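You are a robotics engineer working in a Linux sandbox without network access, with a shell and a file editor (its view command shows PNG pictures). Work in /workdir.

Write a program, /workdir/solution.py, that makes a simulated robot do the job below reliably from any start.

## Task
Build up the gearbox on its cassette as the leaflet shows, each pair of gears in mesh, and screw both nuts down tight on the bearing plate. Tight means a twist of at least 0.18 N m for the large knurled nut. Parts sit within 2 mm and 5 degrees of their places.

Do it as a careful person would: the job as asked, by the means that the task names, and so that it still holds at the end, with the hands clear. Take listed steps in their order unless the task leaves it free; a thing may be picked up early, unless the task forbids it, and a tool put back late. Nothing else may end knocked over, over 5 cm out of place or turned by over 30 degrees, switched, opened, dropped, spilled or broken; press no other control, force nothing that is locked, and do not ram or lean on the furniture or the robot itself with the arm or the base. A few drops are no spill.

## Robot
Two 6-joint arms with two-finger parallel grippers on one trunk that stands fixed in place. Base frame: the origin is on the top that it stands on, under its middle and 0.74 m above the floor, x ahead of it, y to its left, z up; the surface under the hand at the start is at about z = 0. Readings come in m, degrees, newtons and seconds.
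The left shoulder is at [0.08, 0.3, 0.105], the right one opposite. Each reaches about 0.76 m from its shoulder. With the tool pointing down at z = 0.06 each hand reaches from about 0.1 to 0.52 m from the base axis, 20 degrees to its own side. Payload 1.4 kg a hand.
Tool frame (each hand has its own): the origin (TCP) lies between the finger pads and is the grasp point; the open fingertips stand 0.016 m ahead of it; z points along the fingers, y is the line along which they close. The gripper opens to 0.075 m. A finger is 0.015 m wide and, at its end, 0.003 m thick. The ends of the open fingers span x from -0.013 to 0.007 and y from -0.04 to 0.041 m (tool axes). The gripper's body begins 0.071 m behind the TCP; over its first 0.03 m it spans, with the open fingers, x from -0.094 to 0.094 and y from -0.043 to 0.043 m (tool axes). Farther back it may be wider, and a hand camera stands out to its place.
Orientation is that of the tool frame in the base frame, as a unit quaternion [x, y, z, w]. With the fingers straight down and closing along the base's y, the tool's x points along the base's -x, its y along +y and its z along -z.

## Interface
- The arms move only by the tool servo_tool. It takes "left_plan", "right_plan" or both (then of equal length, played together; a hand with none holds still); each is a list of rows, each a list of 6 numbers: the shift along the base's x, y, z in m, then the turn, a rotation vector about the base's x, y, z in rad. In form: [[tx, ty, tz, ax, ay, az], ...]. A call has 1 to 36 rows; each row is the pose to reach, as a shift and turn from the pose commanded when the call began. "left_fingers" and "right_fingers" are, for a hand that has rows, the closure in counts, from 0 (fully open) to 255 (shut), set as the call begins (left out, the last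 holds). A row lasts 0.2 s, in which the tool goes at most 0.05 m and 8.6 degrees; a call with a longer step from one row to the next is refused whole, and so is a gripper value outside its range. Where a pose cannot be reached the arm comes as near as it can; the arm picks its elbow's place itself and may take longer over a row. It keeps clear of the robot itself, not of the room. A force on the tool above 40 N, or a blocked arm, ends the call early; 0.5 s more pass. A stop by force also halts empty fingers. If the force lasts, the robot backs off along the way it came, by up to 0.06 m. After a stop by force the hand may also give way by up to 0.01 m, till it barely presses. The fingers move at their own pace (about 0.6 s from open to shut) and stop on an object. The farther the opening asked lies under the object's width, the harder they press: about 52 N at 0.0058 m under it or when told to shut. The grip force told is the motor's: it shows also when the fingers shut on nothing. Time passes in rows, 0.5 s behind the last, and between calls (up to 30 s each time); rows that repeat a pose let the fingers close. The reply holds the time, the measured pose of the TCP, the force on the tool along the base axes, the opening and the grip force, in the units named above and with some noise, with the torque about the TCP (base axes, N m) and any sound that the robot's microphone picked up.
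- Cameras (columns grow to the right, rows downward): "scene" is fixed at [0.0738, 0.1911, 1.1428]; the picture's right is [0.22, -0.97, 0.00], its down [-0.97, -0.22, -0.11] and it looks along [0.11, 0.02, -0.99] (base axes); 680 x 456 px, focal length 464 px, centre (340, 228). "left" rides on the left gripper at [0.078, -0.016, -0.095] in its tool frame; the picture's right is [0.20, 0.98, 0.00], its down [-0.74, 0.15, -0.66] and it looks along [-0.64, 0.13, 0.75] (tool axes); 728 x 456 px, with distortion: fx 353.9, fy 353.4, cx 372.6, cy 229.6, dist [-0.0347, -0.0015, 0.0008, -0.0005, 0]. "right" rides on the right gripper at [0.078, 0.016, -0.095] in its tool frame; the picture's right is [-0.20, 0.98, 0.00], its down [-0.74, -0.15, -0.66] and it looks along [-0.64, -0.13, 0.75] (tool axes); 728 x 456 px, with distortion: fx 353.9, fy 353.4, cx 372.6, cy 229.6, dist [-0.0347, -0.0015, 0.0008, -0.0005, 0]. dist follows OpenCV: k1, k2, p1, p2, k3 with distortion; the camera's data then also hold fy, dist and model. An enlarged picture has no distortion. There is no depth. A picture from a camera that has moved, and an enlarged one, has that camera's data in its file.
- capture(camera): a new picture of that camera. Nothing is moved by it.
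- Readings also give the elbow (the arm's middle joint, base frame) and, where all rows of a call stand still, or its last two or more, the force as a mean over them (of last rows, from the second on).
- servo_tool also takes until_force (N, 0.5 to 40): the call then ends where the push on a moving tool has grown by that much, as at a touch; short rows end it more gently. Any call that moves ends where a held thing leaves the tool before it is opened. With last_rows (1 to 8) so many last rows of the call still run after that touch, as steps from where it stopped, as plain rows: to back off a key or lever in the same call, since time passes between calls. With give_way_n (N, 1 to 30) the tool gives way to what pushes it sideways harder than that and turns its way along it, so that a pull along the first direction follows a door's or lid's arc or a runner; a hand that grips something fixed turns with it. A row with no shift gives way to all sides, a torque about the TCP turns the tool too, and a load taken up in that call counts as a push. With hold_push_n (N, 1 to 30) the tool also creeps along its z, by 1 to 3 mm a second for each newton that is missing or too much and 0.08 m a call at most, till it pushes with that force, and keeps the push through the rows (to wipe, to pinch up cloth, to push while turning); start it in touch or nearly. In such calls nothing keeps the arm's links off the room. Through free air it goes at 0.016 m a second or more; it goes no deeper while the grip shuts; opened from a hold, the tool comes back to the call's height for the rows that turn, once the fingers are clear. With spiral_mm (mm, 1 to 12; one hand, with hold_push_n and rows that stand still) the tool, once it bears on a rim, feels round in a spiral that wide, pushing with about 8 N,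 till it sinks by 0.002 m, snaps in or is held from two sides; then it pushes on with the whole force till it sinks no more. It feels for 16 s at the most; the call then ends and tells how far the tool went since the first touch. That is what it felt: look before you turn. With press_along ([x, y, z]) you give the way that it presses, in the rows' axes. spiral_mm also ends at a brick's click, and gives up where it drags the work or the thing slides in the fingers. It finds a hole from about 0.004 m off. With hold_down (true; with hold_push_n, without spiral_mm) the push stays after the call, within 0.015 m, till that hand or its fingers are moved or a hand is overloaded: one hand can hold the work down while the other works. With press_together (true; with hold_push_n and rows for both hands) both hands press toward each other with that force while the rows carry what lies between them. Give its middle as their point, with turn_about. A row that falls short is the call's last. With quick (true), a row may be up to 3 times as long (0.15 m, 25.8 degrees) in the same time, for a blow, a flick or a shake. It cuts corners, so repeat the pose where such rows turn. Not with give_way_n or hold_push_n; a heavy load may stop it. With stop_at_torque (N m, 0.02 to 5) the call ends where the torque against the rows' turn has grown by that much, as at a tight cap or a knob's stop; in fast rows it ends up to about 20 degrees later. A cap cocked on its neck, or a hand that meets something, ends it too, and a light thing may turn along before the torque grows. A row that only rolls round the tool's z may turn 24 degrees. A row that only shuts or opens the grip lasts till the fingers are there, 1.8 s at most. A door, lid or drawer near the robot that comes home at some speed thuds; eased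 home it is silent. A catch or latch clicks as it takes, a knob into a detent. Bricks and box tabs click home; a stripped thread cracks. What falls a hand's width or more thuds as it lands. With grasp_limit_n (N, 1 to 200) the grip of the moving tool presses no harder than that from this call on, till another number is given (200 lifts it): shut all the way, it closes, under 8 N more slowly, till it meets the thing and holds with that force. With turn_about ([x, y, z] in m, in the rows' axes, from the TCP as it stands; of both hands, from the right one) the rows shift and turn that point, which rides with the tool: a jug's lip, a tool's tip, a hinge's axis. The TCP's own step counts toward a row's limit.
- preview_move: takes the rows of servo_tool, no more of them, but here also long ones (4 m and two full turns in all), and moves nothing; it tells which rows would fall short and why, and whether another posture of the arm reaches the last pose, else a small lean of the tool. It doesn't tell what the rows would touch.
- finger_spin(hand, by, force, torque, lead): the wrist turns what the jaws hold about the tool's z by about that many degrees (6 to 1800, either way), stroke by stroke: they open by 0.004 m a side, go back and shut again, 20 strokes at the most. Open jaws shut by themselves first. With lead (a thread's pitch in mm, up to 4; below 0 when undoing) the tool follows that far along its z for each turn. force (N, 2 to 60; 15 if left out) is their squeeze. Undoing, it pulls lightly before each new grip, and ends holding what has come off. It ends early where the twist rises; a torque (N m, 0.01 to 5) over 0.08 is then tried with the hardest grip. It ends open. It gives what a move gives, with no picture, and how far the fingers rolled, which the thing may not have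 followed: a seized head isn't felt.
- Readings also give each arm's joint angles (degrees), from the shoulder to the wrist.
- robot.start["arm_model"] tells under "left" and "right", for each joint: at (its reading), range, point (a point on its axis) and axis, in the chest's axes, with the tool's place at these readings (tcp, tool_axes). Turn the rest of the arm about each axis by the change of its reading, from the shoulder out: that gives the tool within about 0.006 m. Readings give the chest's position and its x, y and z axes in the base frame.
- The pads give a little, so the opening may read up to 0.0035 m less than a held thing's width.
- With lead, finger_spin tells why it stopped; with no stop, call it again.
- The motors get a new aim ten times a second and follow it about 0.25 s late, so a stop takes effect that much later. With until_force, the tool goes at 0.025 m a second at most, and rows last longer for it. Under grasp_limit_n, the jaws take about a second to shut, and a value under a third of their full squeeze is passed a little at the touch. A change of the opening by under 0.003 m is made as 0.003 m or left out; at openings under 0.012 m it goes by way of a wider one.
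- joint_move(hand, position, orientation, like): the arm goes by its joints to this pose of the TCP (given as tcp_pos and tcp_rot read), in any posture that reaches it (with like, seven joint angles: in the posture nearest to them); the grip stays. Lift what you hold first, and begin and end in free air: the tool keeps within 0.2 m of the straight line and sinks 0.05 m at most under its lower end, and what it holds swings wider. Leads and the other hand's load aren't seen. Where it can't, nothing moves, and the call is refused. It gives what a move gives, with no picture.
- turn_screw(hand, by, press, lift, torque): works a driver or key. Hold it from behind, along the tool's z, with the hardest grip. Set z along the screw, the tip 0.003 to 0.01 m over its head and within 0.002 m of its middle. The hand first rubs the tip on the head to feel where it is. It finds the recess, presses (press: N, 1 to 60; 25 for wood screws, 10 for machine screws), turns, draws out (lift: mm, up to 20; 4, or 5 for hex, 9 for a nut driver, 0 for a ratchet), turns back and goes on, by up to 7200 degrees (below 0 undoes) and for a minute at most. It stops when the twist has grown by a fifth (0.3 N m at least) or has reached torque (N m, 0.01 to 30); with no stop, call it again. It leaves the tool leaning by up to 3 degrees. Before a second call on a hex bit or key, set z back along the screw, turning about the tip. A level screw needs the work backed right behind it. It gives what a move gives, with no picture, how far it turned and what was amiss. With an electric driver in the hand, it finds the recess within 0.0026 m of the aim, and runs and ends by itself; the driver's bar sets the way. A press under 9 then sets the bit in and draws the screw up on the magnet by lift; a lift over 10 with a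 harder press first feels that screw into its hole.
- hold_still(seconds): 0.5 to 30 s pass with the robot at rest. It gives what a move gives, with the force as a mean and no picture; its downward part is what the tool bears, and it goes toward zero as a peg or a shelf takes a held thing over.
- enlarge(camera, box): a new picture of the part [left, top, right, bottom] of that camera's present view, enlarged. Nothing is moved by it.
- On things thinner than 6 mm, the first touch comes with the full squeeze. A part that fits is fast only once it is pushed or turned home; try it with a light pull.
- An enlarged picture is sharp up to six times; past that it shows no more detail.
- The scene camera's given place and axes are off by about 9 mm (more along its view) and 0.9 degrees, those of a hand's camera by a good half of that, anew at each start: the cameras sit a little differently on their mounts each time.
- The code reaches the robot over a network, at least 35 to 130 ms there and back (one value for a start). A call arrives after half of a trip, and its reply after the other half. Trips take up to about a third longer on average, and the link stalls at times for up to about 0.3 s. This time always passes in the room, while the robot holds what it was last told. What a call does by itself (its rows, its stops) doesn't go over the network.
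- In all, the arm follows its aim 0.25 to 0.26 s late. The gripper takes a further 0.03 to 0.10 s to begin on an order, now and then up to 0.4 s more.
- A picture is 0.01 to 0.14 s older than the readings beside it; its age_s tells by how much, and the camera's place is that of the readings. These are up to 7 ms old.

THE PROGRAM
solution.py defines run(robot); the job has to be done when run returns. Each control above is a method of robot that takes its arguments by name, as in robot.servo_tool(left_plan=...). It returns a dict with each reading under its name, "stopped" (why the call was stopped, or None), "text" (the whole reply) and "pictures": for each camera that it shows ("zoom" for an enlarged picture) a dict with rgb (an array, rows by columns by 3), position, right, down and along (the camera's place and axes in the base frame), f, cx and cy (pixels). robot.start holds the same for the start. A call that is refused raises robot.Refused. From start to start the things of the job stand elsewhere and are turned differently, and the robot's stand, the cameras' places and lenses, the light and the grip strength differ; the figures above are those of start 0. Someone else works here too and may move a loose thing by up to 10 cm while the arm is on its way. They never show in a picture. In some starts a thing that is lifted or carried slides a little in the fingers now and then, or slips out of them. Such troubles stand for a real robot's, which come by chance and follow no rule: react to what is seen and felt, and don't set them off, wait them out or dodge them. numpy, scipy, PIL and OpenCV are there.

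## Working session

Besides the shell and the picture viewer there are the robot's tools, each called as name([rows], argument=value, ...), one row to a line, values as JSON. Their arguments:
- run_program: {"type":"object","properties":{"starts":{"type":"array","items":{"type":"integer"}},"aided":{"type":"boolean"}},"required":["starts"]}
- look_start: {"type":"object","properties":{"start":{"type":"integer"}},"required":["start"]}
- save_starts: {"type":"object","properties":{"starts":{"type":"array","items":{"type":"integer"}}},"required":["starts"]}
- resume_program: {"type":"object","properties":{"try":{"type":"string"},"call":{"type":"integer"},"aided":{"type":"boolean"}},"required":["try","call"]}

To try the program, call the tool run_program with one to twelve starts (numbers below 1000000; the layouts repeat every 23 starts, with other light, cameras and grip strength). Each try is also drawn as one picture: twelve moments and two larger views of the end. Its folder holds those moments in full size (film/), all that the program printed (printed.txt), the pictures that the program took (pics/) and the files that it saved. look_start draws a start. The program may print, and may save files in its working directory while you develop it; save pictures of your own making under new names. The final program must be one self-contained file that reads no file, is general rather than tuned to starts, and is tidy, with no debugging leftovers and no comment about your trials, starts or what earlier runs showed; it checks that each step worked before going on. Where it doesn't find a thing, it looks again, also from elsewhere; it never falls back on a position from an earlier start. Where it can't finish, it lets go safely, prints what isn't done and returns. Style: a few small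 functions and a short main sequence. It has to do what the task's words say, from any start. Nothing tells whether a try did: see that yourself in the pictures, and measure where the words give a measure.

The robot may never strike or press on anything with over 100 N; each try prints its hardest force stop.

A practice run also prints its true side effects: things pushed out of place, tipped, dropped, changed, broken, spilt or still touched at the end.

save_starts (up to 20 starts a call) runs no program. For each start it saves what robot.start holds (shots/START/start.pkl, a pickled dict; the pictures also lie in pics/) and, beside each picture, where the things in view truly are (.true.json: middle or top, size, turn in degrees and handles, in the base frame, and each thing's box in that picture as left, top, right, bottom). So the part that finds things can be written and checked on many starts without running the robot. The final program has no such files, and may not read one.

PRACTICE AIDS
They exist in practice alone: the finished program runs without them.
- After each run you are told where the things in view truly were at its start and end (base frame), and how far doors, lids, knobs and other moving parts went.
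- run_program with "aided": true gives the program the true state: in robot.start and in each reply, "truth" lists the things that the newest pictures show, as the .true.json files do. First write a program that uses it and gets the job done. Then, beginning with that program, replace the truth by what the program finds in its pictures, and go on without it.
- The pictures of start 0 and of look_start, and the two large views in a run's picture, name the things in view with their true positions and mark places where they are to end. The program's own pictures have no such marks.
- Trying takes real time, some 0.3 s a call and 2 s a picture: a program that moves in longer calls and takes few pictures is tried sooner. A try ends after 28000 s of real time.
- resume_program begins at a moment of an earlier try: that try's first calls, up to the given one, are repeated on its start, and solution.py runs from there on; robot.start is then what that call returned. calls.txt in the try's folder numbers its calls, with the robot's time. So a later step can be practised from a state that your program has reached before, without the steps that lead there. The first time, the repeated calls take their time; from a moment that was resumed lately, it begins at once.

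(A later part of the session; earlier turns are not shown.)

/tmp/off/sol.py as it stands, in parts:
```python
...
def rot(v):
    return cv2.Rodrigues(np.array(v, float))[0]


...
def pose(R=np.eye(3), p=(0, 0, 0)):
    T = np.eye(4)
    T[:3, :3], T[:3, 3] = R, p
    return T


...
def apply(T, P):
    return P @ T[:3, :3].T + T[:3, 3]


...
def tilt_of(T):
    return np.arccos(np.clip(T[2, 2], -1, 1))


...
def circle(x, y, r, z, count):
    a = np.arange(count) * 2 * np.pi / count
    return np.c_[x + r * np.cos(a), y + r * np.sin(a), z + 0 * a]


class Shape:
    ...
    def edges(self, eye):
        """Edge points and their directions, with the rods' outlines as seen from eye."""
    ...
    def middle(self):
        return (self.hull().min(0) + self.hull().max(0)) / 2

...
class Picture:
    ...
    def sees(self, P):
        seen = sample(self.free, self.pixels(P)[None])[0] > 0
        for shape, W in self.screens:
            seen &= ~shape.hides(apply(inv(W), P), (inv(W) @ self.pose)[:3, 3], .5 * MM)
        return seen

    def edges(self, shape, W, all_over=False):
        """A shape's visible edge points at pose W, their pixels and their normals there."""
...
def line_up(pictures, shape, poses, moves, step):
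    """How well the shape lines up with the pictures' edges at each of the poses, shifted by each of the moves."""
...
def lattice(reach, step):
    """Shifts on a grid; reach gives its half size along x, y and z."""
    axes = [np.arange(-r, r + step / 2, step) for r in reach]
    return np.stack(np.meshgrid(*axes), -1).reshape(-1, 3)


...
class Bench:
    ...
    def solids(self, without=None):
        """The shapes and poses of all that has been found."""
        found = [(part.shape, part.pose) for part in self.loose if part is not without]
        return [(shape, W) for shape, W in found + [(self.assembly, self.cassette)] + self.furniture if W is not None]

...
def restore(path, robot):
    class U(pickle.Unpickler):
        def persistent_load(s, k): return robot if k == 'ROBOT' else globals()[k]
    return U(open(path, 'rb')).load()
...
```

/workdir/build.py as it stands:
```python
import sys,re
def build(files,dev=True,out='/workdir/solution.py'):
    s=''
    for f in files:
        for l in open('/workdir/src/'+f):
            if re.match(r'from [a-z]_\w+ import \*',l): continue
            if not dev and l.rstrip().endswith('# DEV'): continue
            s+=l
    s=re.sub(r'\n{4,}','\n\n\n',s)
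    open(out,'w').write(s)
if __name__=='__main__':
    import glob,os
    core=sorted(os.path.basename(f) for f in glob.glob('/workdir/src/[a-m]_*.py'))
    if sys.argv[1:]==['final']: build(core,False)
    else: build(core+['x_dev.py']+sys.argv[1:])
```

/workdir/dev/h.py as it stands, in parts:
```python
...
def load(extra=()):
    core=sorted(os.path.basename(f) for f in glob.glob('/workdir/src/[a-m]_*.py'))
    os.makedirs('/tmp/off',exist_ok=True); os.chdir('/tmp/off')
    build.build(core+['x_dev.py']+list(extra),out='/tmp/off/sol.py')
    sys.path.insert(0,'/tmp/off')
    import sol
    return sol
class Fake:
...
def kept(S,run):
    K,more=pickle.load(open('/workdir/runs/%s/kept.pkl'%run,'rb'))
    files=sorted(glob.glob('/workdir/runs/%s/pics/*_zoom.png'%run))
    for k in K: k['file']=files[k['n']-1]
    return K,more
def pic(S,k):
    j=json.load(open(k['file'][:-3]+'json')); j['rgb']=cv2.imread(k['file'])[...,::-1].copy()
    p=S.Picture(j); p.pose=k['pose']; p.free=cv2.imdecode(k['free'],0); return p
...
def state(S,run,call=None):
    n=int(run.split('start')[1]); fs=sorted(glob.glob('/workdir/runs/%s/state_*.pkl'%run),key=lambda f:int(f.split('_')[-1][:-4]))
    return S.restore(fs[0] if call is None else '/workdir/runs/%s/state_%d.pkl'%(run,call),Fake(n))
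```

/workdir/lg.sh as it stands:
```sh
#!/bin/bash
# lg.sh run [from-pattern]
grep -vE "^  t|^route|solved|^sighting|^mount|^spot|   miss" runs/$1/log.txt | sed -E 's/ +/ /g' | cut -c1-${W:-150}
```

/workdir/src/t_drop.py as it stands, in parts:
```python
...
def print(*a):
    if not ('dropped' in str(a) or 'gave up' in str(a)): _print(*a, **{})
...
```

run_program(starts=[0,13,5,9,20,7], aided=true)

```text
start 0: the program ran to its end; ended at 1453 s after 728 calls; force stops 0; side effects: none; picture: runs/042_start0/film.png
truly, at the start (base frame, m): ball bearing middle [0.159, 0.415, 0.005], turned -167.0 degrees; ball bearing middle [0.274, 0.02, 0.005], turned 62.0 degrees; input shaft middle [0.365, 0.303, 0.054], turned -17.0 degrees; output shaft middle [0.446, 0.334, 0.059], turned -115.0 degrees; white banded output gear middle [0.44, 0.036, 0.01], turned -121.0 degrees; yellow banded output gear middle [0.18, -0.101, 0.01], turned 68.0 degrees; yellow banded input gear middle [0.461, 0.164, 0.01], turned -123.0 degrees; red banded output gear middle [0.383, -0.112, 0.01], turned 109.0 degrees; red banded input gear middle [0.443, 0.515, 0.01], turned -26.0 degrees; blue banded output gear middle [0.175, 0.208, 0.01], turned -126.0 degrees; bearing plate middle [0.552, -0.146, 0.006], turned -97.0 degrees; large knurled nut middle [0.371, 0.439, 0.008], turned -44.0 degrees; large knurled nut middle [0.329, -0.041, 0.008], turned 131.0 degrees; shaft block middle [0.457, 0.359, 0.012], turned -115.0 degrees; gearbox leaflet middle [0.623, 0.217, 0.133], turned -93.0 degrees; blue relay middle [0.294, 0.608, 0.022], turned -90.0 degrees
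truly, at the end (base frame, m): ball bearing middle [0.312, 0.135, 0.023], turned -7.0 degrees; ball bearing middle [0.312, 0.181, 0.023], turned 45.0 degrees; input shaft middle [0.312, 0.181, 0.063], turned -55.0 degrees; output shaft middle [0.391, 0.333, 0.023], turned -69.0 degrees; white banded output gear middle [0.44, 0.036, 0.01], turned -121.0 degrees; yellow banded output gear middle [0.18, -0.101, 0.01], turned 68.0 degrees; yellow banded input gear middle [0.462, 0.164, 0.01], turned -123.0 degrees; red banded output gear middle [0.383, -0.112, 0.01], turned 109.0 degrees; red banded input gear middle [0.443, 0.515, 0.01], turned -26.0 degrees; blue banded output gear middle [0.175, 0.208, 0.01], turned -126.0 degrees; blue banded input gear middle [0.263, 0.317, 0.01], turned 33.0 degrees; bearing plate middle [0.552, -0.146, 0.006], turned -97.0 degrees; large knurled nut middle [0.371, 0.439, 0.008], turned -44.0 degrees; large knurled nut middle [0.329, -0.041, 0.008], turned 131.0 degrees
DROP bearing [0.27 0.02 0.05] w 0.0
  FOUND (0, [0.27, 0.02, 0.004]) 8
DROP bearing [0.35 0.23 0.14] w 0.0
  FOUND (0, [0.503, 0.255, -0.001]) 6
DROP input shaft [0.33 0.17 0.13] w 0.0
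  FOUND (96, [0.376, 0.276, 0.021]) 6
  FOUND (97, [0.24, 0.447, 0.021]) 4
DROP output shaft [0.44 0.32 0.14] w 0.0162
output shaft: the part is not where it was; trying again
  FOUND False 521
output shaft: the part was not found; trying again
  FOUND False 458
output shaft: the part was not found; trying again
Stopped at output shaft: too many tries. Not done: output shaft, white output gear, yellow output gear, yellow input gear, red output gear, red input gear, blue output gear, blue input gear, plate, nut, nut.

start 13: the program ran to its end; ended at 419 s after 248 calls; force stops 0; side effects: none; picture: runs/042_start13/film.png
truly, at the start (base frame, m): ball bearing middle [0.12, -0.091, 0.005], turned 42.0 degrees; ball bearing middle [0.369, -0.394, 0.005], turned 79.0 degrees; input shaft middle [0.222, -0.259, 0.054], turned 104.0 degrees; output shaft middle [0.415, -0.249, 0.059], turned -98.0 degrees; white banded output gear middle [0.119, -0.517, 0.01], turned 12.0 degrees; yellow banded output gear middle [0.158, -0.728, 0.01], turned 72.0 degrees; yellow banded input gear middle [0.205, -0.012, 0.01], turned -160.0 degrees; red banded input gear middle [0.368, -0.031, 0.01], turned -52.0 degrees; blue banded output gear middle [0.144, -0.199, 0.01], turned -167.0 degrees; blue banded input gear middle [0.223, -0.168, 0.01], turned -16.0 degrees; bearing plate middle [0.307, -0.624, 0.006], turned 127.0 degrees; large knurled nut middle [0.394, -0.308, 0.008], turned -73.0 degrees; large knurled nut middle [0.387, -0.453, 0.008], turned -47.0 degrees; shaft block middle [0.418, -0.222, 0.012], turned -98.0 degrees; fuse panel leaflet middle [0.541, 0.288, 0.133], turned -90.0 degrees; gearbox leaflet middle [0.578, -0.375,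 0.133], turned -88.0 degrees
truly, at the end (base frame, m): ball bearing middle [0.262, -0.415, 0.023], turned -113.0 degrees; ball bearing middle [0.262, -0.369, 0.023], turned 171.0 degrees; input shaft middle [0.226, -0.348, 0.027], turned 103.0 degrees; output shaft middle [0.415, -0.249, 0.059], turned -98.0 degrees; white banded output gear middle [0.119, -0.517, 0.01], turned 12.0 degrees; yellow banded output gear middle [0.158, -0.728, 0.01], turned 72.0 degrees; yellow banded input gear middle [0.205, -0.012, 0.01], turned -160.0 degrees; red banded output gear middle [0.151, -0.384, 0.01], turned -61.0 degrees; red banded input gear middle [0.368, -0.031, 0.01], turned -52.0 degrees; blue banded output gear middle [0.144, -0.199, 0.01], turned -167.0 degrees; blue banded input gear middle [0.223, -0.168, 0.01], turned -16.0 degrees; bearing plate middle [0.307, -0.624, 0.006], turned 127.0 degrees; large knurled nut middle [0.394, -0.308, 0.008], turned -73.0 degrees; large knurled nut middle [0.387, -0.453, 0.008], turned -47.0 degrees
DROP bearing [ 0.27 -0.38  0.07] w 0.0
  FOUND (0, [0.262, -0.374, 0.021]) 6
DROP bearing [ 0.33 -0.27  0.07] w 0.0
  FOUND (0, [0.37, -0.278, 0.003]) 9
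DROP input shaft [ 0.29 -0.35  0.12] w 0.0
  FOUND (112, [0.276, -0.352, 0.043]) 44
input shaft: no grasp was found; trying again
input shaft: no grasp was found; trying again
input shaft: no grasp was found; trying again
input shaft: no grasp was found; trying again
input shaft: no grasp was found; trying again
input shaft: no grasp was found; trying again
input shaft: no grasp was found; trying again
input shaft: no grasp was found; trying again
input shaft: no grasp was found; trying again
Stopped at input shaft: too many tries. Not done: input shaft, output shaft, white output gear, yellow output gear, yellow input gear, red output gear, red input gear, blue output gear, blue input gear, plate, nut, nut.

start 5: the program ran to its end; ended at 2434 s after 5196 calls; force stops 0; side effects: gear out was dropped, not set down; gear out was dropped, not set down; gear out was dropped, not set down; picture: runs/042_start5/film.png
truly, at the start (base frame, m): ball bearing middle [0.202, -0.034, 0.005], turned 170.0 degrees; ball bearing middle [0.422, 0.361, 0.005], turned -72.0 degrees; output shaft middle [0.413, 0.149, 0.059], turned -72.0 degrees; white banded output gear middle [0.131, 0.087, 0.01], turned -113.0 degrees; yellow banded output gear middle [0.302, -0.087, 0.01], turned -105.0 degrees; yellow banded input gear middle [0.438, 0.46, 0.01], turned 110.0 degrees; red banded output gear middle [0.399, -0.199, 0.01], turned 15.0 degrees; red banded input gear middle [0.363, 0.277, 0.01], turned -77.0 degrees; blue banded output gear middle [0.198, -0.207, 0.01], turned -169.0 degrees; blue banded input gear middle [0.259, 0.317, 0.01], turned -72.0 degrees; bearing plate middle [0.453, -0.058, 0.006], turned 95.0 degrees; large knurled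 nut middle [0.428, 0.074, 0.008], turned -43.0 degrees; shaft block middle [0.405, 0.175, 0.012], turned -72.0 degrees; gearbox leaflet middle [0.602, 0.199, 0.133], turned -89.0 degrees; blue relay middle [0.294, 0.558, 0.022], turned -90.0 degrees; ignition module middle [0.377, 0.598, 0.031], turned -90.0 degrees
truly, at the end (base frame, m): ball bearing middle [0.312, 0.131, 0.023], turned 164.0 degrees; ball bearing middle [0.312, 0.085, 0.023], turned -26.0 degrees; input shaft middle [0.312, 0.131, 0.063], turned -74.0 degrees; output shaft middle [0.312, 0.085, 0.063], turned -68.0 degrees; white banded output gear middle [0.312, 0.085, 0.04], turned -52.0 degrees; yellow banded output gear middle [0.312, 0.085, 0.059], turned -130.0 degrees; yellow banded input gear middle [0.312, 0.131, 0.059], turned -22.0 degrees; red banded output gear middle [0.33, 0.455, 0.01], turned 43.0 degrees; red banded input gear middle [0.363, 0.277, 0.01], turned -77.0 degrees; blue banded output gear middle [0.198, -0.207, 0.01], turned -169.0 degrees; blue banded input gear middle [0.259, 0.317, 0.01], turned -72.0 degrees; bearing plate middle [0.453, -0.058, 0.006], turned 95.0 degrees; large knurled nut middle [0.144, 0.247, 0.008], turned -109.0 degrees; large knurled nut middle [0.431, 0.075, 0.008], turned -45.0 degrees
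DROP bearing [0.19 0.05 0.07] w 0.0
  FOUND (0, [0.189, 0.051, 0.002]) 5
DROP bearing [0.42 0.36 0.05] w 0.0
  FOUND (0, [0.422, 0.36, 0.004]) 7
DROP input shaft [0.27 0.14 0.13] w 0.0
  FOUND (0, [0.272, 0.139, 0.001]) 107
DROP output shaft [0.41 0.15 0.14] w 0.0
  FOUND (0, [0.415, 0.146, 0.002]) 187
DROP white output gear [0.24 0.12 0.15] w 0.0
  FOUND (8, [0.238, 0.118, 0.001]) 8
white output gear: the left arm could not reach; trying again
DROP yellow output gear [ 0.33 -0.06  0.13] w 0.0
  FOUND (0, [0.325, -0.056, -0.003]) 6
DROP yellow input gear [0.43 0.35 0.09] w 0.0
  FOUND (0, [0.436, 0.344, 0.001]) 5
DROP red output gear [0.32 0.04 0.17] w 0.0
  FOUND (180, [0.3, 0.103, 0.108]) 5
red output gear: the part is not where it was; trying again
  FOUND (180, [0.392, 0.1, 0.016]) 8
  FOUND (180, [0.417, 0.447, 0.017]) 7
  FOUND (180, [0.378, 0.448, 0.016]) 5
  FOUND (180, [0.41, 0.436, 0.016]) 6
  FOUND (180, [0.131, 0.103, 0.015]) 5
  FOUND (180, [0.366, 0.42, 0.016]) 5
  FOUND (180, [0.37, 0.424, 0.016]) 6
  FOUND (180, [0.382, 0.43, 0.017]) 7
Stopped at red output gear: too many tries. Not done: red output gear, red input gear, blue output gear, blue input gear, plate, nut, nut.

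start 9: the program ran to its end; ended at 1446 s after 955 calls; force stops 0; side effects: none; picture: runs/042_start9/film.png
truly, at the start (base frame, m): ball bearing middle [0.423, 0.238, 0.005], turned -162.0 degrees; ball bearing middle [0.159, 0.091, 0.005], turned 40.0 degrees; input shaft middle [0.496, 0.363, 0.054], turned 89.0 degrees; output shaft middle [0.485, 0.242, 0.059], turned -92.0 degrees; white banded output gear middle [0.344, -0.008, 0.01], turned 141.0 degrees; yellow banded output gear middle [0.162, -0.04, 0.01], turned -128.0 degrees; yellow banded input gear middle [0.141, 0.422, 0.01], turned -130.0 degrees; red banded output gear middle [0.344, -0.11, 0.01], turned -3.0 degrees; red banded input gear middle [0.303, 0.381, 0.01], turned -177.0 degrees; blue banded output gear middle [0.483, -0.175, 0.01], turned 145.0 degrees; blue banded input gear middle [0.382, 0.465, 0.01], turned -93.0 degrees; bearing plate middle [0.469, -0.006, 0.006], turned -90.0 degrees; large knurled nut middle [0.138, 0.166, 0.008], turned -65.0 degrees; shaft block middle [0.486, 0.269, 0.012], turned -92.0 degrees; gearbox leaflet middle [0.629, 0.148, 0.133], turned -88.0 degrees; blue relay middle [0.294, 0.608, 0.022], turned -90.0 degrees
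truly, at the end (base frame, m): ball bearing middle [0.312, 0.181, 0.023], turned 179.0 degrees; input shaft middle [0.312, 0.181, 0.063], turned 56.0 degrees; output shaft middle [0.312, 0.135, 0.063], turned 135.0 degrees; white banded output gear middle [0.312, 0.135, 0.04], turned -158.0 degrees; yellow banded output gear middle [0.312, 0.135, 0.059], turned -76.0 degrees; yellow banded input gear middle [0.312, 0.181, 0.059], turned 77.0 degrees; red banded output gear middle [0.313, 0.135, 0.078], turned 8.0 degrees; red banded input gear middle [0.525, 0.3, 0.023], turned -70.0 degrees; blue banded output gear middle [0.483, -0.175, 0.01], turned 145.0 degrees; blue banded input gear middle [0.382, 0.465, 0.01], turned -93.0 degrees; bearing plate middle [0.469, -0.006, 0.006], turned -90.0 degrees; large knurled nut middle [0.231, 0.188, 0.008], turned -123.0 degrees
DROP bearing [0.36 0.18 0.07] w 0.0
  FOUND (0, [0.394, 0.18, 0.004]) 6
DROP bearing [0.18 0.09 0.04] w 0.0
  FOUND (0, [0.183, 0.093, 0.004]) 6
DROP input shaft [0.35 0.18 0.13] w 0.0
  FOUND (0, [0.357, 0.187, 0.006]) 5
DROP output shaft [0.42 0.21 0.12] w 0.0
  FOUND (92, [0.493, 0.229, 0.013]) 6
  FOUND (92, [0.407, 0.276, 0.013]) 103
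DROP white output gear [0.39 0.11 0.15] w 0.0
  FOUND (0, [0.418, 0.115, -0.001]) 6
white output gear: the part is not where it was; trying again
DROP yellow output gear [ 0.21 -0.07  0.06] w 0.0
  FOUND (0, [0.213, -0.087, -0.003]) 5
DROP yellow input gear [0.18 0.39 0.06] w 0.0
  FOUND (0, [0.179, 0.389, -0.001]) 8
DROP red output gear [ 0.35 -0.1   0.06] w 0.0
  FOUND (0, [0.357, -0.106, -0.003]) 6
DROP red input gear [0.35 0.2  0.16] w 0.0
  FOUND False 401
red input gear: the part was not found; trying again
  FOUND (176, [0.324, 0.135, 0.014]) 83
red input gear: no grasp was found; trying again
red input gear: no grasp was found; trying again
red input gear: no grasp was found; trying again
red input gear: no grasp was found; trying again
red input gear: no grasp was found; trying again
red input gear: no grasp was found; trying again
red input gear: no grasp was found; trying again
red input gear: no grasp was found; trying again
Stopped at red input gear: too many tries. Not done: red input gear, blue output gear, blue input gear, plate, nut, nut.

start 20: the program ran to its end; ended at 1505 s after 795 calls; force stops 0; side effects: none; picture: runs/042_start20/film.png
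truly, at the start (base frame, m): ball bearing middle [0.354, 0.496, 0.005], turned 67.0 degrees; ball bearing middle [0.146, 0.089, 0.005], turned -94.0 degrees; input shaft middle [0.44, 0.318, 0.054], turned 131.0 degrees; output shaft middle [0.415, 0.198, 0.059], turned -102.0 degrees; white banded output gear middle [0.335, -0.114, 0.01], turned -95.0 degrees; yellow banded output gear middle [0.341, -0.283, 0.01], turned 163.0 degrees; yellow banded input gear middle [0.423, 0.408, 0.01], turned 69.0 degrees; red banded output gear middle [0.192, 0.017, 0.01], turned -43.0 degrees; red banded input gear middle [0.25, 0.255, 0.01], turned -23.0 degrees; blue banded output gear middle [0.197, -0.073, 0.01], turned -118.0 degrees; blue banded input gear middle [0.295, 0.331, 0.01], turned 102.0 degrees; bearing plate middle [0.452, 0.034, 0.006], turned -58.0 degrees; large knurled nut middle [0.204, 0.34, 0.008], turned 140.0 degrees; large knurled nut middle [0.196, 0.103, 0.008], turned 99.0 degrees; shaft block middle [0.42, 0.225, 0.012], turned -102.0 degrees; gearbox leaflet middle [0.631, 0.108, 0.133], turned -90.0 degrees
truly, at the end (base frame, m): ball bearing middle [0.312, 0.085, 0.023], turned 142.0 degrees; ball bearing middle [0.312, 0.131, 0.023], turned -92.0 degrees; input shaft middle [0.312, 0.131, 0.063], turned -146.0 degrees; output shaft middle [0.359, 0.09, 0.03], turned -92.0 degrees; white banded output gear middle [0.335, -0.114, 0.01], turned -95.0 degrees; yellow banded output gear middle [0.341, -0.283, 0.01], turned 163.0 degrees; yellow banded input gear middle [0.423, 0.408, 0.01], turned 69.0 degrees; red banded output gear middle [0.192, 0.017, 0.01], turned -43.0 degrees; red banded input gear middle [0.25, 0.255, 0.01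], turned -23.0 degrees; blue banded output gear middle [0.197, -0.073, 0.01], turned -118.0 degrees; blue banded input gear middle [0.295, 0.331, 0.01], turned 102.0 degrees; bearing plate middle [0.452, 0.034, 0.006], turned -58.0 degrees; large knurled nut middle [0.204, 0.34, 0.008], turned 140.0 degrees; large knurled nut middle [0.196, 0.103, 0.008], turned 99.0 degrees
DROP bearing [0.28 0.13 0.09] w 0.0
  FOUND (0, [0.248, 0.131, -0.003]) 8
bearing: the part is not where it was; trying again
  FOUND (18, [0.249, 0.132, 0.006]) 6
DROP bearing [0.35 0.49 0.05] w 0.0
  FOUND (0, [0.353, 0.495, 0.003]) 7
DROP input shaft [0.46 0.3  0.13] w 0.0
  FOUND (97, [0.467, 0.291, 0.02]) 7
  FOUND (97, [0.298, 0.482, 0.017]) 4
DROP output shaft [0.34 0.09 0.13] w 0.0
  FOUND False 477
output shaft: the part was not found; trying again
  FOUND False 546
output shaft: the part was not found; trying again
Stopped at output shaft: too many tries. Not done: output shaft, white output gear, yellow output gear, yellow input gear, red output gear, red input gear, blue output gear, blue input gear, plate, nut, nut.

start 7: the program ran to its end; ended at 2956 s after 2261 calls; force stops 0; side effects: gear out was dropped, not set down; gear out was dropped, not set down; gear in was dropped, not set down; gear bridge was dropped, not set down; picture: runs/042_start7/film.png
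truly, at the start (base frame, m): ball bearing middle [0.213, 0.077, 0.005], turned -178.0 degrees; ball bearing middle [0.187, 0.273, 0.005], turned -10.0 degrees; input shaft middle [0.269, 0.276, 0.054], turned -60.0 degrees; output shaft middle [0.419, 0.247, 0.059], turned -123.0 degrees; white banded output gear middle [0.193, 0.166, 0.01], turned 27.0 degrees; yellow banded output gear middle [0.335, -0.134, 0.01], turned -174.0 degrees; yellow banded input gear middle [0.406, 0.164, 0.01], turned 168.0 degrees; red banded output gear middle [0.421, -0.025, 0.01], turned -127.0 degrees; red banded input gear middle [0.456, 0.461, 0.01], turned 146.0 degrees; blue banded output gear middle [0.321, -0.266, 0.01], turned 167.0 degrees; blue banded input gear middle [0.254, 0.491, 0.01], turned 2.0 degrees; bearing plate middle [0.214, -0.015, 0.006], turned 171.0 degrees; large knurled nut middle [0.436, 0.091, 0.008], turned -129.0 degrees; large knurled nut middle [0.469, -0.136, 0.008], turned 156.0 degrees; shaft block middle [0.434, 0.27, 0.012], turned -123.0 degrees; gearbox leaflet middle [0.631, 0.108, 0.133], turned -90.0 degrees
truly, at the end (base frame, m): ball bearing middle [0.312, 0.131, 0.023], turned 156.0 degrees; input shaft middle [0.312, 0.131, 0.063], turned 30.0 degrees; output shaft middle [0.312, 0.085, 0.063], turned 148.0 degrees; white banded output gear middle [0.312, 0.085, 0.04], turned 36.0 degrees; yellow banded output gear middle [0.312, 0.085, 0.059], turned 62.0 degrees; yellow banded input gear middle [0.312, 0.131, 0.059], turned 157.0 degrees; red banded output gear middle [0.312, 0.085, 0.078], turned -71.0 degrees; red banded input gear middle [0.312, 0.131, 0.078], turned 59.0 degrees; blue banded output gear middle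 [0.312, 0.085, 0.097], turned 62.0 degrees; blue banded input gear middle [0.312, 0.131, 0.097], turned -88.0 degrees; bearing plate middle [0.312, 0.104, 0.113], turned -90.0 degrees; large knurled nut middle [0.312, 0.174, 0.126], turned -159.0 degrees; large knurled nut middle [0.312, 0.034, 0.126], turned 68.0 degrees
DROP bearing [0.21 0.12 0.06] w 0.0
  FOUND (0, [0.228, 0.11, 0.003]) 6
DROP bearing [0.25 0.1  0.13] w 0.0
  FOUND (17, [0.18, 0.116, 0.006]) 5
DROP input shaft [0.23 0.22 0.13] w 0.0
  FOUND (73, [0.235, 0.212, 0.007]) 130
DROP output shaft [0.32 0.11 0.14] w 0.0
  FOUND False 367
output shaft: the part was not found; trying again
  FOUND (92, [0.422, 0.117, 0.012]) 230
output shaft: the part is not where it was; trying again
  FOUND (92, [0.422, 0.118, 0.011]) 10
  FOUND (92, [0.105, -0.124, 0.017]) 184
DROP white output gear [0.16 0.12 0.06] w 0.0
  FOUND (0, [0.162, 0.103, -0.003]) 6
white output gear: the part is not in the fingers; trying again
  FOUND (0, [0.157, 0.112, -0.003]) 6
DROP yellow output gear [0.33 0.08 0.16] w 0.0
  FOUND (0, [0.404, 0.077, -0.002]) 7
DROP yellow input gear [0.38 0.16 0.05] w 0.0
  FOUND (0, [0.384, 0.157, -0.002]) 7
DROP red output gear [0.39 0.01 0.08] w 0.0
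  FOUND (0, [0.387, 0.009, -0.002]) 7
red input gear: the part is not in the fingers; trying again
  FOUND (0, [0.453, 0.448, -0.001]) 6
DROP red input gear [0.34 0.13 0.15] w 0.0
  FOUND (16, [0.354, 0.129, 0.007]) 6
DROP blue output gear [0.3  0.04 0.17] w 0.0
  FOUND (0, [0.417, 0.036, -0.001]) 6
DROP blue input gear [0.32 0.41 0.07] w 0.0
  FOUND (0, [0.328, 0.416, -0.001]) 8
DROP plate [0.23 0.08 0.15] w 0.0
  FOUND (0, [0.222, 0.078, 0.002]) 3
DROP nut [0.45 0.11 0.04] w 0.0
  FOUND (0, [0.446, 0.104, -0.0]) 6
DROP nut [ 0.48 -0.05  0.05] w 0.0
  FOUND (0, [0.473, -0.093, 0.001]) 30
```

```bash
cd /workdir; for d in runs/035_* runs/038_* runs/041_*; do grep -B6 -E "SETBACK.*(stopped on its way|not in the fingers|left the fingers)" $d/log.txt 2>/dev/null | grep -E "left the tool|leaves|slip|SETBACK|thud" | sed -E 's/ +/ /g; s/err \[[^]]*\]//; s/F \[[^]]*\]//' | cut -c1-230 | sed "s|^|$d |"; done | head -40
```

```text
runs/035_start40  t413.5 l [282.41 405.98 274.03]   w0.0 g 45.1 {'left_fingers': 255} heard: thud | stopped in row 19 (left hand): the held thing left the tool; the commanded pose is now the measured one
runs/035_start40 SETBACK the left arm was stopped on its way
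runs/035_start43  t231.1 l [352.78 496.6 54.8 ]   w0.0 g 42.6 stopped in row 3 (left hand): the held thing left the tool; the commanded pose is now the measured one
runs/035_start43 SETBACK the part is not in the fingers
runs/035_start44  t571.5 r [ 334.31 -444.53 160.43]   w0.0 g 39.4 heard: thud | stopped in row 11 (right hand): the held thing left the tool; the commanded pose is now the measured one
runs/035_start44 SETBACK the right arm was stopped on its way
runs/035_start45  t769.0 l [268.96 -50.58 121.04]   w0.0 g 44.1 stopped in row 6 (left hand): the held thing left the tool; the commanded pose is now the measured one
runs/035_start45 SETBACK the left arm was stopped on its way
runs/035_start45  t794.4 l [420.55 89.61 283.78]   w0.0 g 43.8 heard: thud | stopped in row 15 (left hand): the held thing left the tool; the commanded pose is now the measured one
runs/035_start45 SETBACK the left arm was stopped on its way
runs/038_start72  t242.1 l [308.99 176.55 79.57]   w0.0 g 43.7 stopped in row 20 (left hand): the held thing left the tool; the commanded pose is now the measured one
runs/038_start72 SETBACK the left arm was stopped on its way
runs/038_start80  t750.8 l [417.86 9.69 44.25]   w0.0 g 40.7 stopped in row 5 (left hand): the held thing left the tool; the commanded pose is now the measured one
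runs/038_start80 SETBACK the left arm was stopped on its way
runs/038_start83  t451.5 l [307.56 503.81 56.81]   w0.0 g 44.6 stopped in row 3 (left hand): the held thing left the tool; the commanded pose is now the measured one
runs/038_start83 SETBACK the part is not in the fingers
runs/041_start73  t315.1 l [319.16 168.49 63.67]   w0.0 g 39.3 stopped in row 7 (left hand): the held thing left the tool; the commanded pose is now the measured one
runs/041_start73 SETBACK the left arm was stopped on its way
runs/041_start91  t440.5 l [272.45 142.12 156.85]   w0.0 g 44.2 stopped in row 9 (left hand): the held thing left the tool; the commanded pose is now the measured one
runs/041_start91 SETBACK the left arm was stopped on its way
runs/041_start96  t404.5 l [408.7 48.06 61.22]   w0.0 g 38.8 stopped in row 5 (left hand): the held thing left the tool; the commanded pose is now the measured one
runs/041_start96 SETBACK the left arm was stopped on its way
```

```bash
cd /workdir && ./lg.sh 042_start5 | grep -A200 "DROP red output" | grep -vE "options|^view" | head -70; grep -c preview runs/042_start5/calls.txt
```

```text
DROP red output gear [0.32 0.04 0.17] w 0.0
SETBACK dropped
assembly 0.83 [-0.45 0.04 0.83 0.13 0.13 -0. ]
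seat red output gear 0.15 [-0.06 -0. -1.12 -0.01 -0.03 -0. ]
 rummage 0.77 tilt 121 [397.6 92.94 10.32] False 307
 rummage 0.77 tilt 120 [397.63 93.01 10.46] False 308
 rummage 0.38 tilt 165 [358.67 116.05 69.77] False 309
 rummage 0.42 tilt 112 [372.03 108.13 66.94] True 310
 rummage 0.61 tilt 179 [299.91 103.36 98.73] True 311
 FOUND (180, [0.3, 0.103, 0.108]) 5
choose red output gear left cost 7.3 lean 176 [0.36 0.43]
found 0.23 [-0.96 1.7 -0.42 -0.01 0.02 -0. ]
SETBACK the part is not where it was
 identified redOUT 0.65 [392.08 100.41 16.45] -1.0
 FOUND (180, [0.392, 0.1, 0.016]) 8
choose red output gear left cost 7.5 lean 180 [0.41 0.45]
found 0.69 [-2.7 -0.42 0.18 0.03 -0.02 0. ]
in hand 0.58 [ 1.46 0.34 -0.76 -0.21 -0.49 -0. ]
in hand 0.58 [-0.06 -0. 0.15 -0.08 -0.16 -0. ]
 identified redOUT 0.74 [416.7 446.72 17.04] -1.0
 FOUND (180, [0.417, 0.447, 0.017]) 7
choose red output gear left cost 6.4 lean 180 [0.38 0.45]
found 0.67 [-2.17 0.07 0.07 0. -0.01 0. ]
in hand 0.54 [-0.71 0.3 0.61 -0.07 -1.15 0. ]
in hand 0.55 [-0.07 0.03 -0.11 -0.1 0.55 -0. ]
 identified redOUT 0.82 [377.92 447.83 16.45] -1.0
 FOUND (180, [0.378, 0.448, 0.016]) 5
choose red output gear left cost 6.5 lean 180 [0.41 0.44]
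found 0.72 [-0.25 -0.48 0.85 0.01 -0.02 0. ]
in hand 0.55 [-0.25 0.25 -0.85 -0.11 -0.63 0. ]
in hand 0.54 [ 0.21 -0.04 -0.17 0.03 -0.27 -0. ]
 identified redOUT 0.79 [410.18 436. 16.39] -1.0
 FOUND (180, [0.41, 0.436, 0.016]) 6
choose red output gear left cost 6.8 lean 180 [0.13 0.1 ]
found 0.66 [-1.58 0.49 0.87 0.02 0. 0. ]
in hand 0.53 [ 0.08 0.33 0.09 0.04 -0.74 -0. ]
in hand 0.54 [-0.26 0.03 0.17 -0.09 0.62 0. ]
 identified redOUT 0.82 [131.09 102.76 15.02] -1.0
 FOUND (180, [0.131, 0.103, 0.015]) 5
choose red output gear left cost 6.8 lean 180 [0.37 0.42]
found 0.53 [ 0.32 0.26 3.36 -0.1 -0.06 0. ]
in hand 0.55 [ 0.32 -0. -0.36 -0.14 -0.19 0. ]
in hand 0.57 [-0.82 0.24 0.87 0.08 0.02 0. ]
 identified BLOCK 0.63 [267.88 554.49 -0.89] 1.0
 identified redOUT 0.81 [365.87 419.69 15.68] -1.0
 FOUND (180, [0.366, 0.42, 0.016]) 5
choose red output gear left cost 6.4 lean 180 [0.37 0.43]
found 0.69 [ 0.69 -0.27 2.04 0.03 -0.02 -0. ]
in hand 0.56 [-0.69 0.27 -0.64 -0.16 -0.6 -0. ]
in hand 0.58 [-0.06 0.02 0.12 -0.13 -0.1 -0. ]
 identified redOUT 0.78 [369.53 424.15 16.05] -1.0
 FOUND (180, [0.37, 0.424, 0.016]) 6
choose red output gear left cost 6.4 lean 180 [0.38 0.43]
found 0.68 [-1.28 1.01 1.45 0.02 -0.01 0. ]
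in hand 0.56 [ 0.22 0.3 0.38 -0.13 -0.2 -0. ]
in hand 0.56 [ 0. -0.01 -0.01 -0.01 0.04 -0. ]
 identified redOUT 0.79 [381.56 429.87 16.88] -1.0
 FOUND (180, [0.382, 0.43, 0.017]) 7
choose red output gear left cost 6.6 lean 180 [0.33 0.46]
found 0.68 [-2.59 0.76 0.6 0. -0.02 0. ]
in hand 0.55 [-0.52 0.35 -0.29 -0.27 -0.38 0. ]
in hand 0.49 [ 0.15 -0.04 0.02 -0.31 -0.51 0. ]
===== parking call 5195 t 2428.3 cpu 885
===== END call 5196 t 2433.9 cpu 886
4325
```

```bash
cd /workdir && for r in 042_start0 042_start20 042_start7; do echo == $r; ./lg.sh $r | grep -A60 "DROP output shaft" | grep -vE "^view|^assembly|^seat" | head -32; done
```

```text
== 042_start0
DROP output shaft [0.44 0.32 0.14] w 0.0162
SETBACK dropped
in hand 0.38 [ 0.59 0.49 -0.34 -0.06 -0.25 0. ]
choose output shaft left cost 0.4 lean 10 placed
found 0.16 [-9.58 12.41 -0.69 -0.03 -0.03 -0. ]
 options [('BLOCK', 0, 0.49), ('OUTPUT_SHAFT', 0, 0.37), ('PLATE', 0, 0.24), ('whiteOUT', 0, 0.19)] 125
 options [('NUT', 0, 0.05), ('OUTPUT_SHAFT', 0, 0.05)] 126
SETBACK the part is not where it was
 options [('BLOCK', 0, 0.45), ('redOUT', 0, 0.27), ('redIN', 0, 0.27), ('yellowIN', 0, 0.26)] 128
 options [('NUT', 0, 0.07), ('OUTPUT_SHAFT', 0, 0.04)] 129
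 options [('OUTPUT_SHAFT', 92, 0.22), ('yellowIN', 0, 0.15), ('BLOCK', 0, 0.13), ('redOUT', 0, 0.12)] 130
 rummage 0.40 tilt 2 [371.99 432.43 -1.2 ] False 133
 rummage 0.40 tilt 22 [348.33 235.21 5.88] False 134
 rummage 0.43 tilt 94 [450.73 376.34 22.24] True 135
 rummage 0.53 tilt 85 [539.16 305.19 17.02] True 136
 rummage 0.37 tilt 22 [436.5 328.33 14.02] False 137
 rummage 0.39 tilt 21 [437.77 327.91 12.38] False 138
 options [('BLOCK', 0, 0.22), ('yellowIN', 0, 0.22), ('blueOUT', 0, 0.16), ('redIN', 0, 0.15)] 140
 options [('OUTPUT_SHAFT', 0, 0.15)] 141
 options [('BLOCK', 0, 0.44), ('NUT', 0, 0.4), ('OUTPUT_SHAFT', 92, 0.37), ('OUTPUT_SHAFT', 0, 0.35)] 142
 rummage 0.43 tilt 24 [366.15 434.59 22.69] False 145
 rummage 0.38 tilt 98 [409.33 279.99 11.68] True 146
 rummage 0.33 tilt 85 [408.34 294.22 15.79] True 147
 rummage 0.29 tilt 85 [365.98 293.14 16.51] True 148
 rummage 0.33 tilt 85 [414.46 294.48 16.54] True 149
 rummage 0.37 tilt 23 [423.61 317.96 11.95] False 150
 options [('BLOCK', 0, 0.34), ('NUT', 0, 0.28), ('yellowOUT', 0, 0.24), ('yellowIN', 0, 0.24)] 152
 rummage 0.38 tilt 103 [343.19 205.5 39.45] True 157
 rummage 0.32 tilt 24 [365.68 331.53 1.2 ] False 158
 rummage 0.35 tilt 24 [348.65 322.1 21.88] False 159
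 rummage 0.44 tilt 46 [377.38 330.81 18.68] False 160
 rummage 0.40 tilt 114 [328.7 197.54 13.04] False 161
== 042_start20
DROP output shaft [0.34 0.09 0.13] w 0.0
SETBACK dropped
 options [('NUT', 0, 0.04), ('OUTPUT_SHAFT', 0, 0.03)] 143
 options [('OUTPUT_SHAFT', 92, 0.41), ('BLOCK', 0, 0.35), ('OUTPUT_SHAFT', 0, 0.29), ('PLATE', 0, 0.24)] 144
 options [('OUTPUT_SHAFT', 92, 0.28), ('OUTPUT_SHAFT', 0, 0.11), ('NUT', 0, 0.09)] 145
 options [('OUTPUT_SHAFT', 0, 0.19), ('NUT', 0, 0.15), ('yellowIN', 0, 0.14)] 146
 rummage 0.42 tilt 41 [289.97 194.32 14.22] False 151
 rummage 0.51 tilt 0 [305.03 110.41 23.03] False 152
 rummage 0.33 tilt 15 [306.37 8.69 24.97] False 153
 rummage 0.51 tilt 0 [305.13 110.6 23.4 ] False 154
 rummage 0.41 tilt 107 [299.28 177.55 5.95] False 155
 rummage 0.41 tilt 20 [343.46 193.62 10.79] False 156
 options [('OUTPUT_SHAFT', 0, 0.14), ('NUT', 0, 0.12), ('yellowIN', 0, 0.11)] 158
 rummage 0.39 tilt 19 [277.87 21.4 15.23] False 163
 rummage 0.35 tilt 5 [353.73 191.96 -2.76] False 164
 rummage 0.55 tilt 89 [307.74 157.56 3.06] False 165
 rummage 0.54 tilt 89 [307.71 59.57 3.48] False 166
 rummage 0.57 tilt 1 [310.59 129.04 17.91] False 167
 rummage 0.56 tilt 89 [307.63 176.71 1.96] False 168
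 options [('PLATE', 0, 0.33), ('BLOCK', 0, 0.33), ('NUT', 0, 0.29), ('blueOUT', 0, 0.28)] 170
 rummage 0.40 tilt 20 [277.33 197.46 21.59] False 175
 rummage 0.39 tilt 41 [339.62 198.51 19.81] False 176
 rummage 0.59 tilt 67 [280.99 171.79 23.99] True 177
 rummage 0.44 tilt 93 [320.71 99.78 17.22] True 178
 rummage 0.39 tilt 65 [330.85 196.71 15.51] False 179
 rummage 0.39 tilt 88 [302.98 200.39 32.06] True 180
 options [('NUT', 0, 0.18), ('OUTPUT_SHAFT', 92, 0.1), ('OUTPUT_SHAFT', 0, 0.1)] 184
 options [('OUTPUT_SHAFT', 0, 0.19), ('yellowIN', 0, 0.18), ('NUT', 0, 0.13)] 185
 options [('BLOCK', 0, 0.25), ('OUTPUT_SHAFT', 92, 0.21), ('PLATE', 0, 0.21), ('yellowIN', 0, 0.14)] 186
 options [('PLATE', 0, 0.86), ('BLOCK', 0, 0.78), ('OUTPUT_SHAFT', 0, 0.67), ('OUTPUT_SHAFT', 92, 0.48)] 187
 options [('BLOCK', 0, 0.88), ('NUT', 0, 0.18), ('PLATE', 0, 0.17), ('OUTPUT_SHAFT', 92, 0.17)] 188
 identified BLOCK 0.88 [421.48 225.48 -0.66] 1.0
== 042_start7
DROP output shaft [0.32 0.11 0.14] w 0.0
SETBACK dropped
 options [('NUT', 0, 0.49), ('BLOCK', 0, 0.33), ('yellowIN', 0, 0.29), ('blueIN', 0, 0.22)] 242
 options [('NUT', 0, 0.12), ('redIN', 0, 0.12), ('blueIN', 0, 0.11), ('blueOUT', 0, 0.11)] 243
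 rummage 0.38 tilt 5 [258.17 184.11 2.74] False 248
 rummage 0.38 tilt 19 [387.93 148.51 27.28] False 249
 rummage 0.40 tilt 24 [303.58 100.18 9.58] False 250
 rummage 0.35 tilt 88 [300.91 49.6 1.01] False 251
 rummage 0.46 tilt 22 [333.21 5.77 3.79] False 252
 rummage 0.40 tilt 88 [287.44 20.01 16.53] True 253
 options [('BLOCK', 0, 0.28), ('OUTPUT_SHAFT', 92, 0.21), ('NUT', 0, 0.19), ('yellowIN', 0, 0.15)] 255
 options [('NUT', 0, 0.51), ('BLOCK', 0, 0.35), ('yellowIN', 0, 0.33), ('redIN', 0, 0.29)] 256
 rummage 0.44 tilt 22 [304.96 64.87 -6.94] False 261
 rummage 0.34 tilt 44 [386.57 154.63 17.55] False 262
 rummage 0.41 tilt 0 [319.62 111.77 21.86] False 263
 rummage 0.29 tilt 22 [219.09 -23.65 9.77] False 264
 rummage 0.34 tilt 0 [269.12 182.2 3.31] False 265
 rummage 0.31 tilt 44 [383.2 150.58 19.8 ] False 266
 options [('NUT', 0, 0.56), ('BLOCK', 0, 0.44), ('yellowIN', 0, 0.27), ('blueIN', 0, 0.25)] 268
 identified NUT 0.56 [440.7 76.08 1.39] 1.0
 rummage 0.43 tilt 111 [360.56 83.24 43.92] True 273
 rummage 0.23 tilt 70 [350. 52.48 34.25] True 274
 rummage 0.42 tilt 89 [296.89 52.64 9.3 ] True 275
 rummage 0.28 tilt 109 [360.88 93.5 41.88] True 276
 rummage 0.39 tilt 22 [305.12 -8.81 0.61] False 277
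 rummage 0.41 tilt 89 [296.15 40.16 9.38] True 278
 options [('OUTPUT_SHAFT', 0, 0.19), ('NUT', 0, 0.12)] 280
 options [('NUT', 0, 0.55), ('BLOCK', 0, 0.41), ('yellowIN', 0, 0.3), ('blueIN', 0, 0.23)] 281
 identified NUT 0.55 [441.68 74.76 1.32] 1.0
 options [('OUTPUT_SHAFT', 92, 0.28), ('blueOUT', 0, 0.17), ('BLOCK', 0, 0.16), ('redIN', 0, 0.16)] 282
 options [('NUT', 0, 0.05), ('OUTPUT_SHAFT', 0, 0.05)] 283
 options [('BLOCK', 0, 0.42), ('OUTPUT_SHAFT', 92, 0.29), ('OUTPUT_SHAFT', 0, 0.21), ('NUT', 0, 0.17)] 284
```

```bash
cd /workdir && cat mont.py; python3 - <<'E'
import glob,cv2,numpy as np
def z(run,n): return cv2.imread(sorted(glob.glob('runs/%s/pics/*_zoom.png'%run))[n-1])
ims=[z('042_start0',125),z('042_start0',132),z('042_start20',150),z('042_start20',174),z('042_start7',247),z('042_start7',273)]
ims=[cv2.resize(i,(600,374)) for i in ims]
cv2.imwrite('view/m.png',np.vstack([np.hstack(ims[i:i+2]) for i in (0,2,4)]))
E
```

```text
import cv2,numpy as np,sys
def montage(files,out,cols=3,scale=1.0,label=True):
    ims=[]
    for f in files:
        im=cv2.imread(f) if isinstance(f,str) else f.copy()
        if scale!=1: im=cv2.resize(im,None,fx=scale,fy=scale,interpolation=cv2.INTER_AREA if scale<1 else cv2.INTER_CUBIC)
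        if label and isinstance(f,str): cv2.putText(im,f.split('/')[-1][:-4],(5,15),0,0.5,(0,255,0),1)
        ims.append(im)
    h=max(i.shape[0] for i in ims); w=max(i.shape[1] for i in ims)
    rows=(len(ims)+cols-1)//cols
    m=np.zeros((rows*h,cols*w,3),np.uint8)
    for i,im in enumerate(ims): m[i//cols*h:i//cols*h+im.shape[0],i%cols*w:i%cols*w+im.shape[1]]=im
    cv2.imwrite(out,m)
if __name__=='__main__':
    montage(sys.argv[4:],sys.argv[1],int(sys.argv[2]),float(sys.argv[3]))
```

View /workdir/view/m.png

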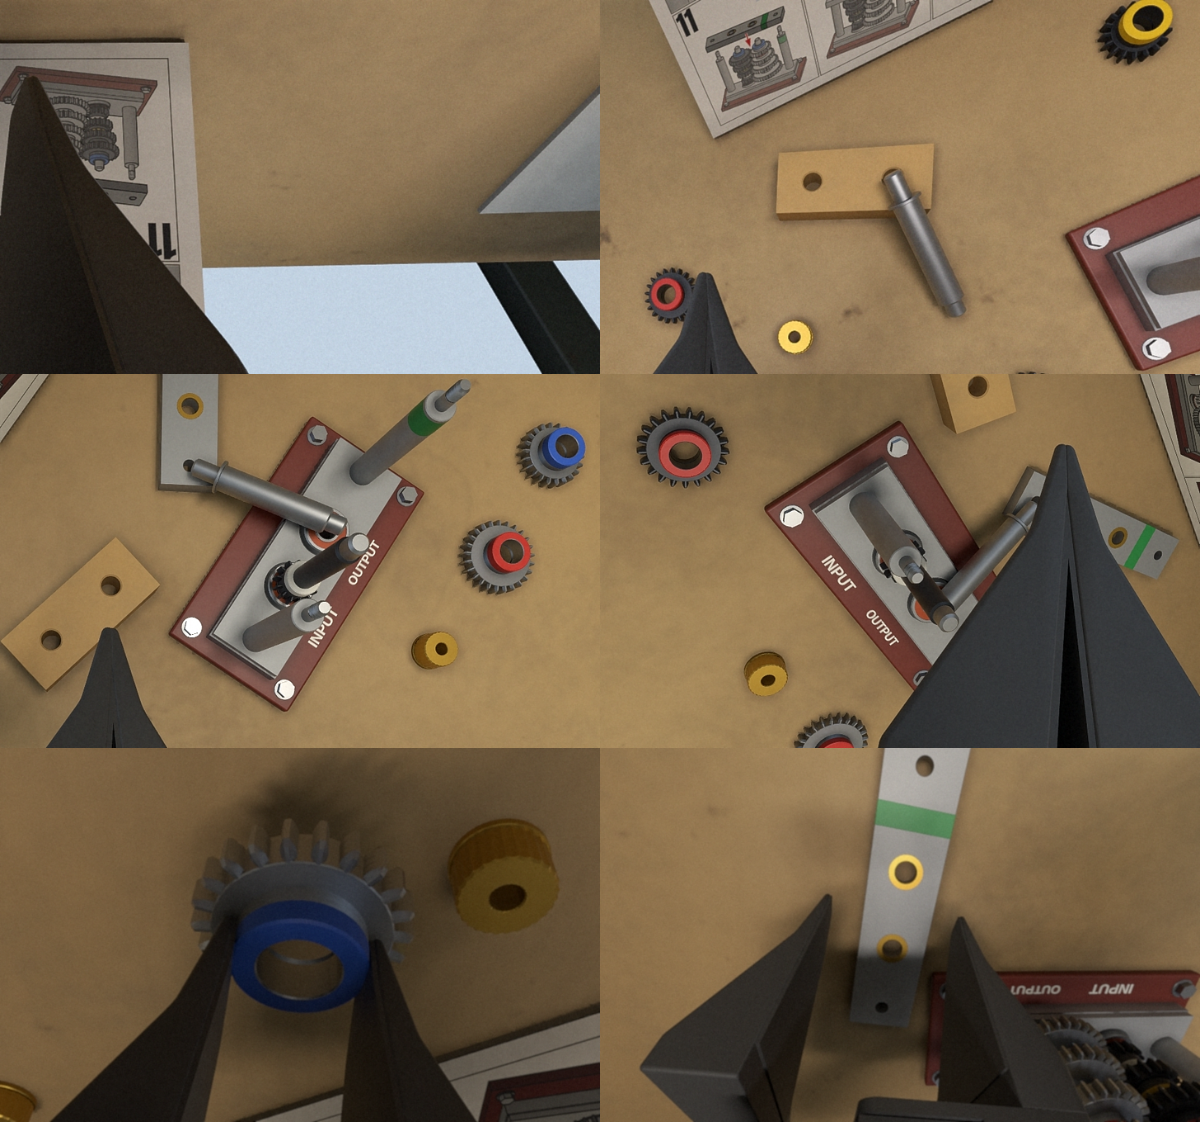

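```bash
cd /workdir && cat > dev/v1.py <<'E'
from h import *
S=load(); from numpy.linalg import inv,norm
DEG=S.DEG
def ctx(run):
    K,_=kept(S,run)
    fs=sorted(glob.glob('/workdir/runs/%s/state_*.pkl'%run),key=lambda f:int(f.split('_')[-1][:-4]))
    return K,S.restore(fs[-1],Fake(int(run.split('start')[1])))
for run,true in (('042_start0',(.391,.333,.023)),('042_start20',(.359,.09,.03))):
    K,b=ctx(run); part=b.loose[0]; print(run,part.name)
    for k in [k for k in K if k['size']==.26][:7]:
        p=pic(S,k); centre=k['at']; out=[]
        seen=p.sees(np.array([true]))[0]
        for mask in (0,1):
            if mask:
                for shape,W in b.solids():
                    for u in p.edges(shape,W)[1]: cv2.circle(p.free,tuple(int(v) for v in u),5,0,-1)
            for step in (12,6):
                shape=part.shape; middle=shape.middle(); point=np.r_[centre[:2],.015]
                poses=[S.pose(R,point-R@middle) for R in [S.rot([0,0,y*DEG])@S.rot([0,t*np.pi/8,0]) for t in range(6) for y in (range(0,360,step) if t else [0])]]
                moves=S.lattice((.11,.13,0),.003); t0=time.time()
                sc=S.line_up([p],shape,poses,moves,.003); rank=None; best=sc.max()
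                for r in range(6):
                    i,j=divmod(sc.argmax(),len(moves)); pt=S.apply(poses[i],middle)+moves[j]
                    if norm((pt-true)[:2])<.016 and rank is None: rank=(r,round(float(sc.max()),2),round(S.tilt_of(poses[i])/DEG))
                    sc[:,norm(moves-moves[j],axis=1)<.012]=-1
                out.append((mask,step,round(float(best),2),rank))
        print(k['n'],seen,out,round(time.time()-t0),flush=True)
E
cd dev && time timeout 570 python3 v1.py
```

```text
042_start0 output shaft
132 True [(0, 12, 0.53, None), (0, 6, 0.53, None), (1, 12, 0.33, None), (1, 6, 0.34, None)] 29
144 True [(0, 12, 0.44, None), (0, 6, 0.47, None), (1, 12, 0.33, None), (1, 6, 0.41, None)] 29
156 True [(0, 12, 0.32, None), (0, 6, 0.33, None), (1, 12, 0.32, (4, 0.25, 23)), (1, 6, 0.33, (4, 0.25, 23))] 29
163 False [(0, 12, 0.41, None), (0, 6, 0.41, None), (1, 12, 0.27, None), (1, 6, 0.27, None)] 28
178 True [(0, 12, 0.38, None), (0, 6, 0.38, None), (1, 12, 0.38, None), (1, 6, 0.38, None)] 28
185 True [(0, 12, 0.49, None), (0, 6, 0.52, None), (1, 12, 0.28, None), (1, 6, 0.28, None)] 29
real	9m30.013s
user	9m38.351s
sys	0m31.339s
```

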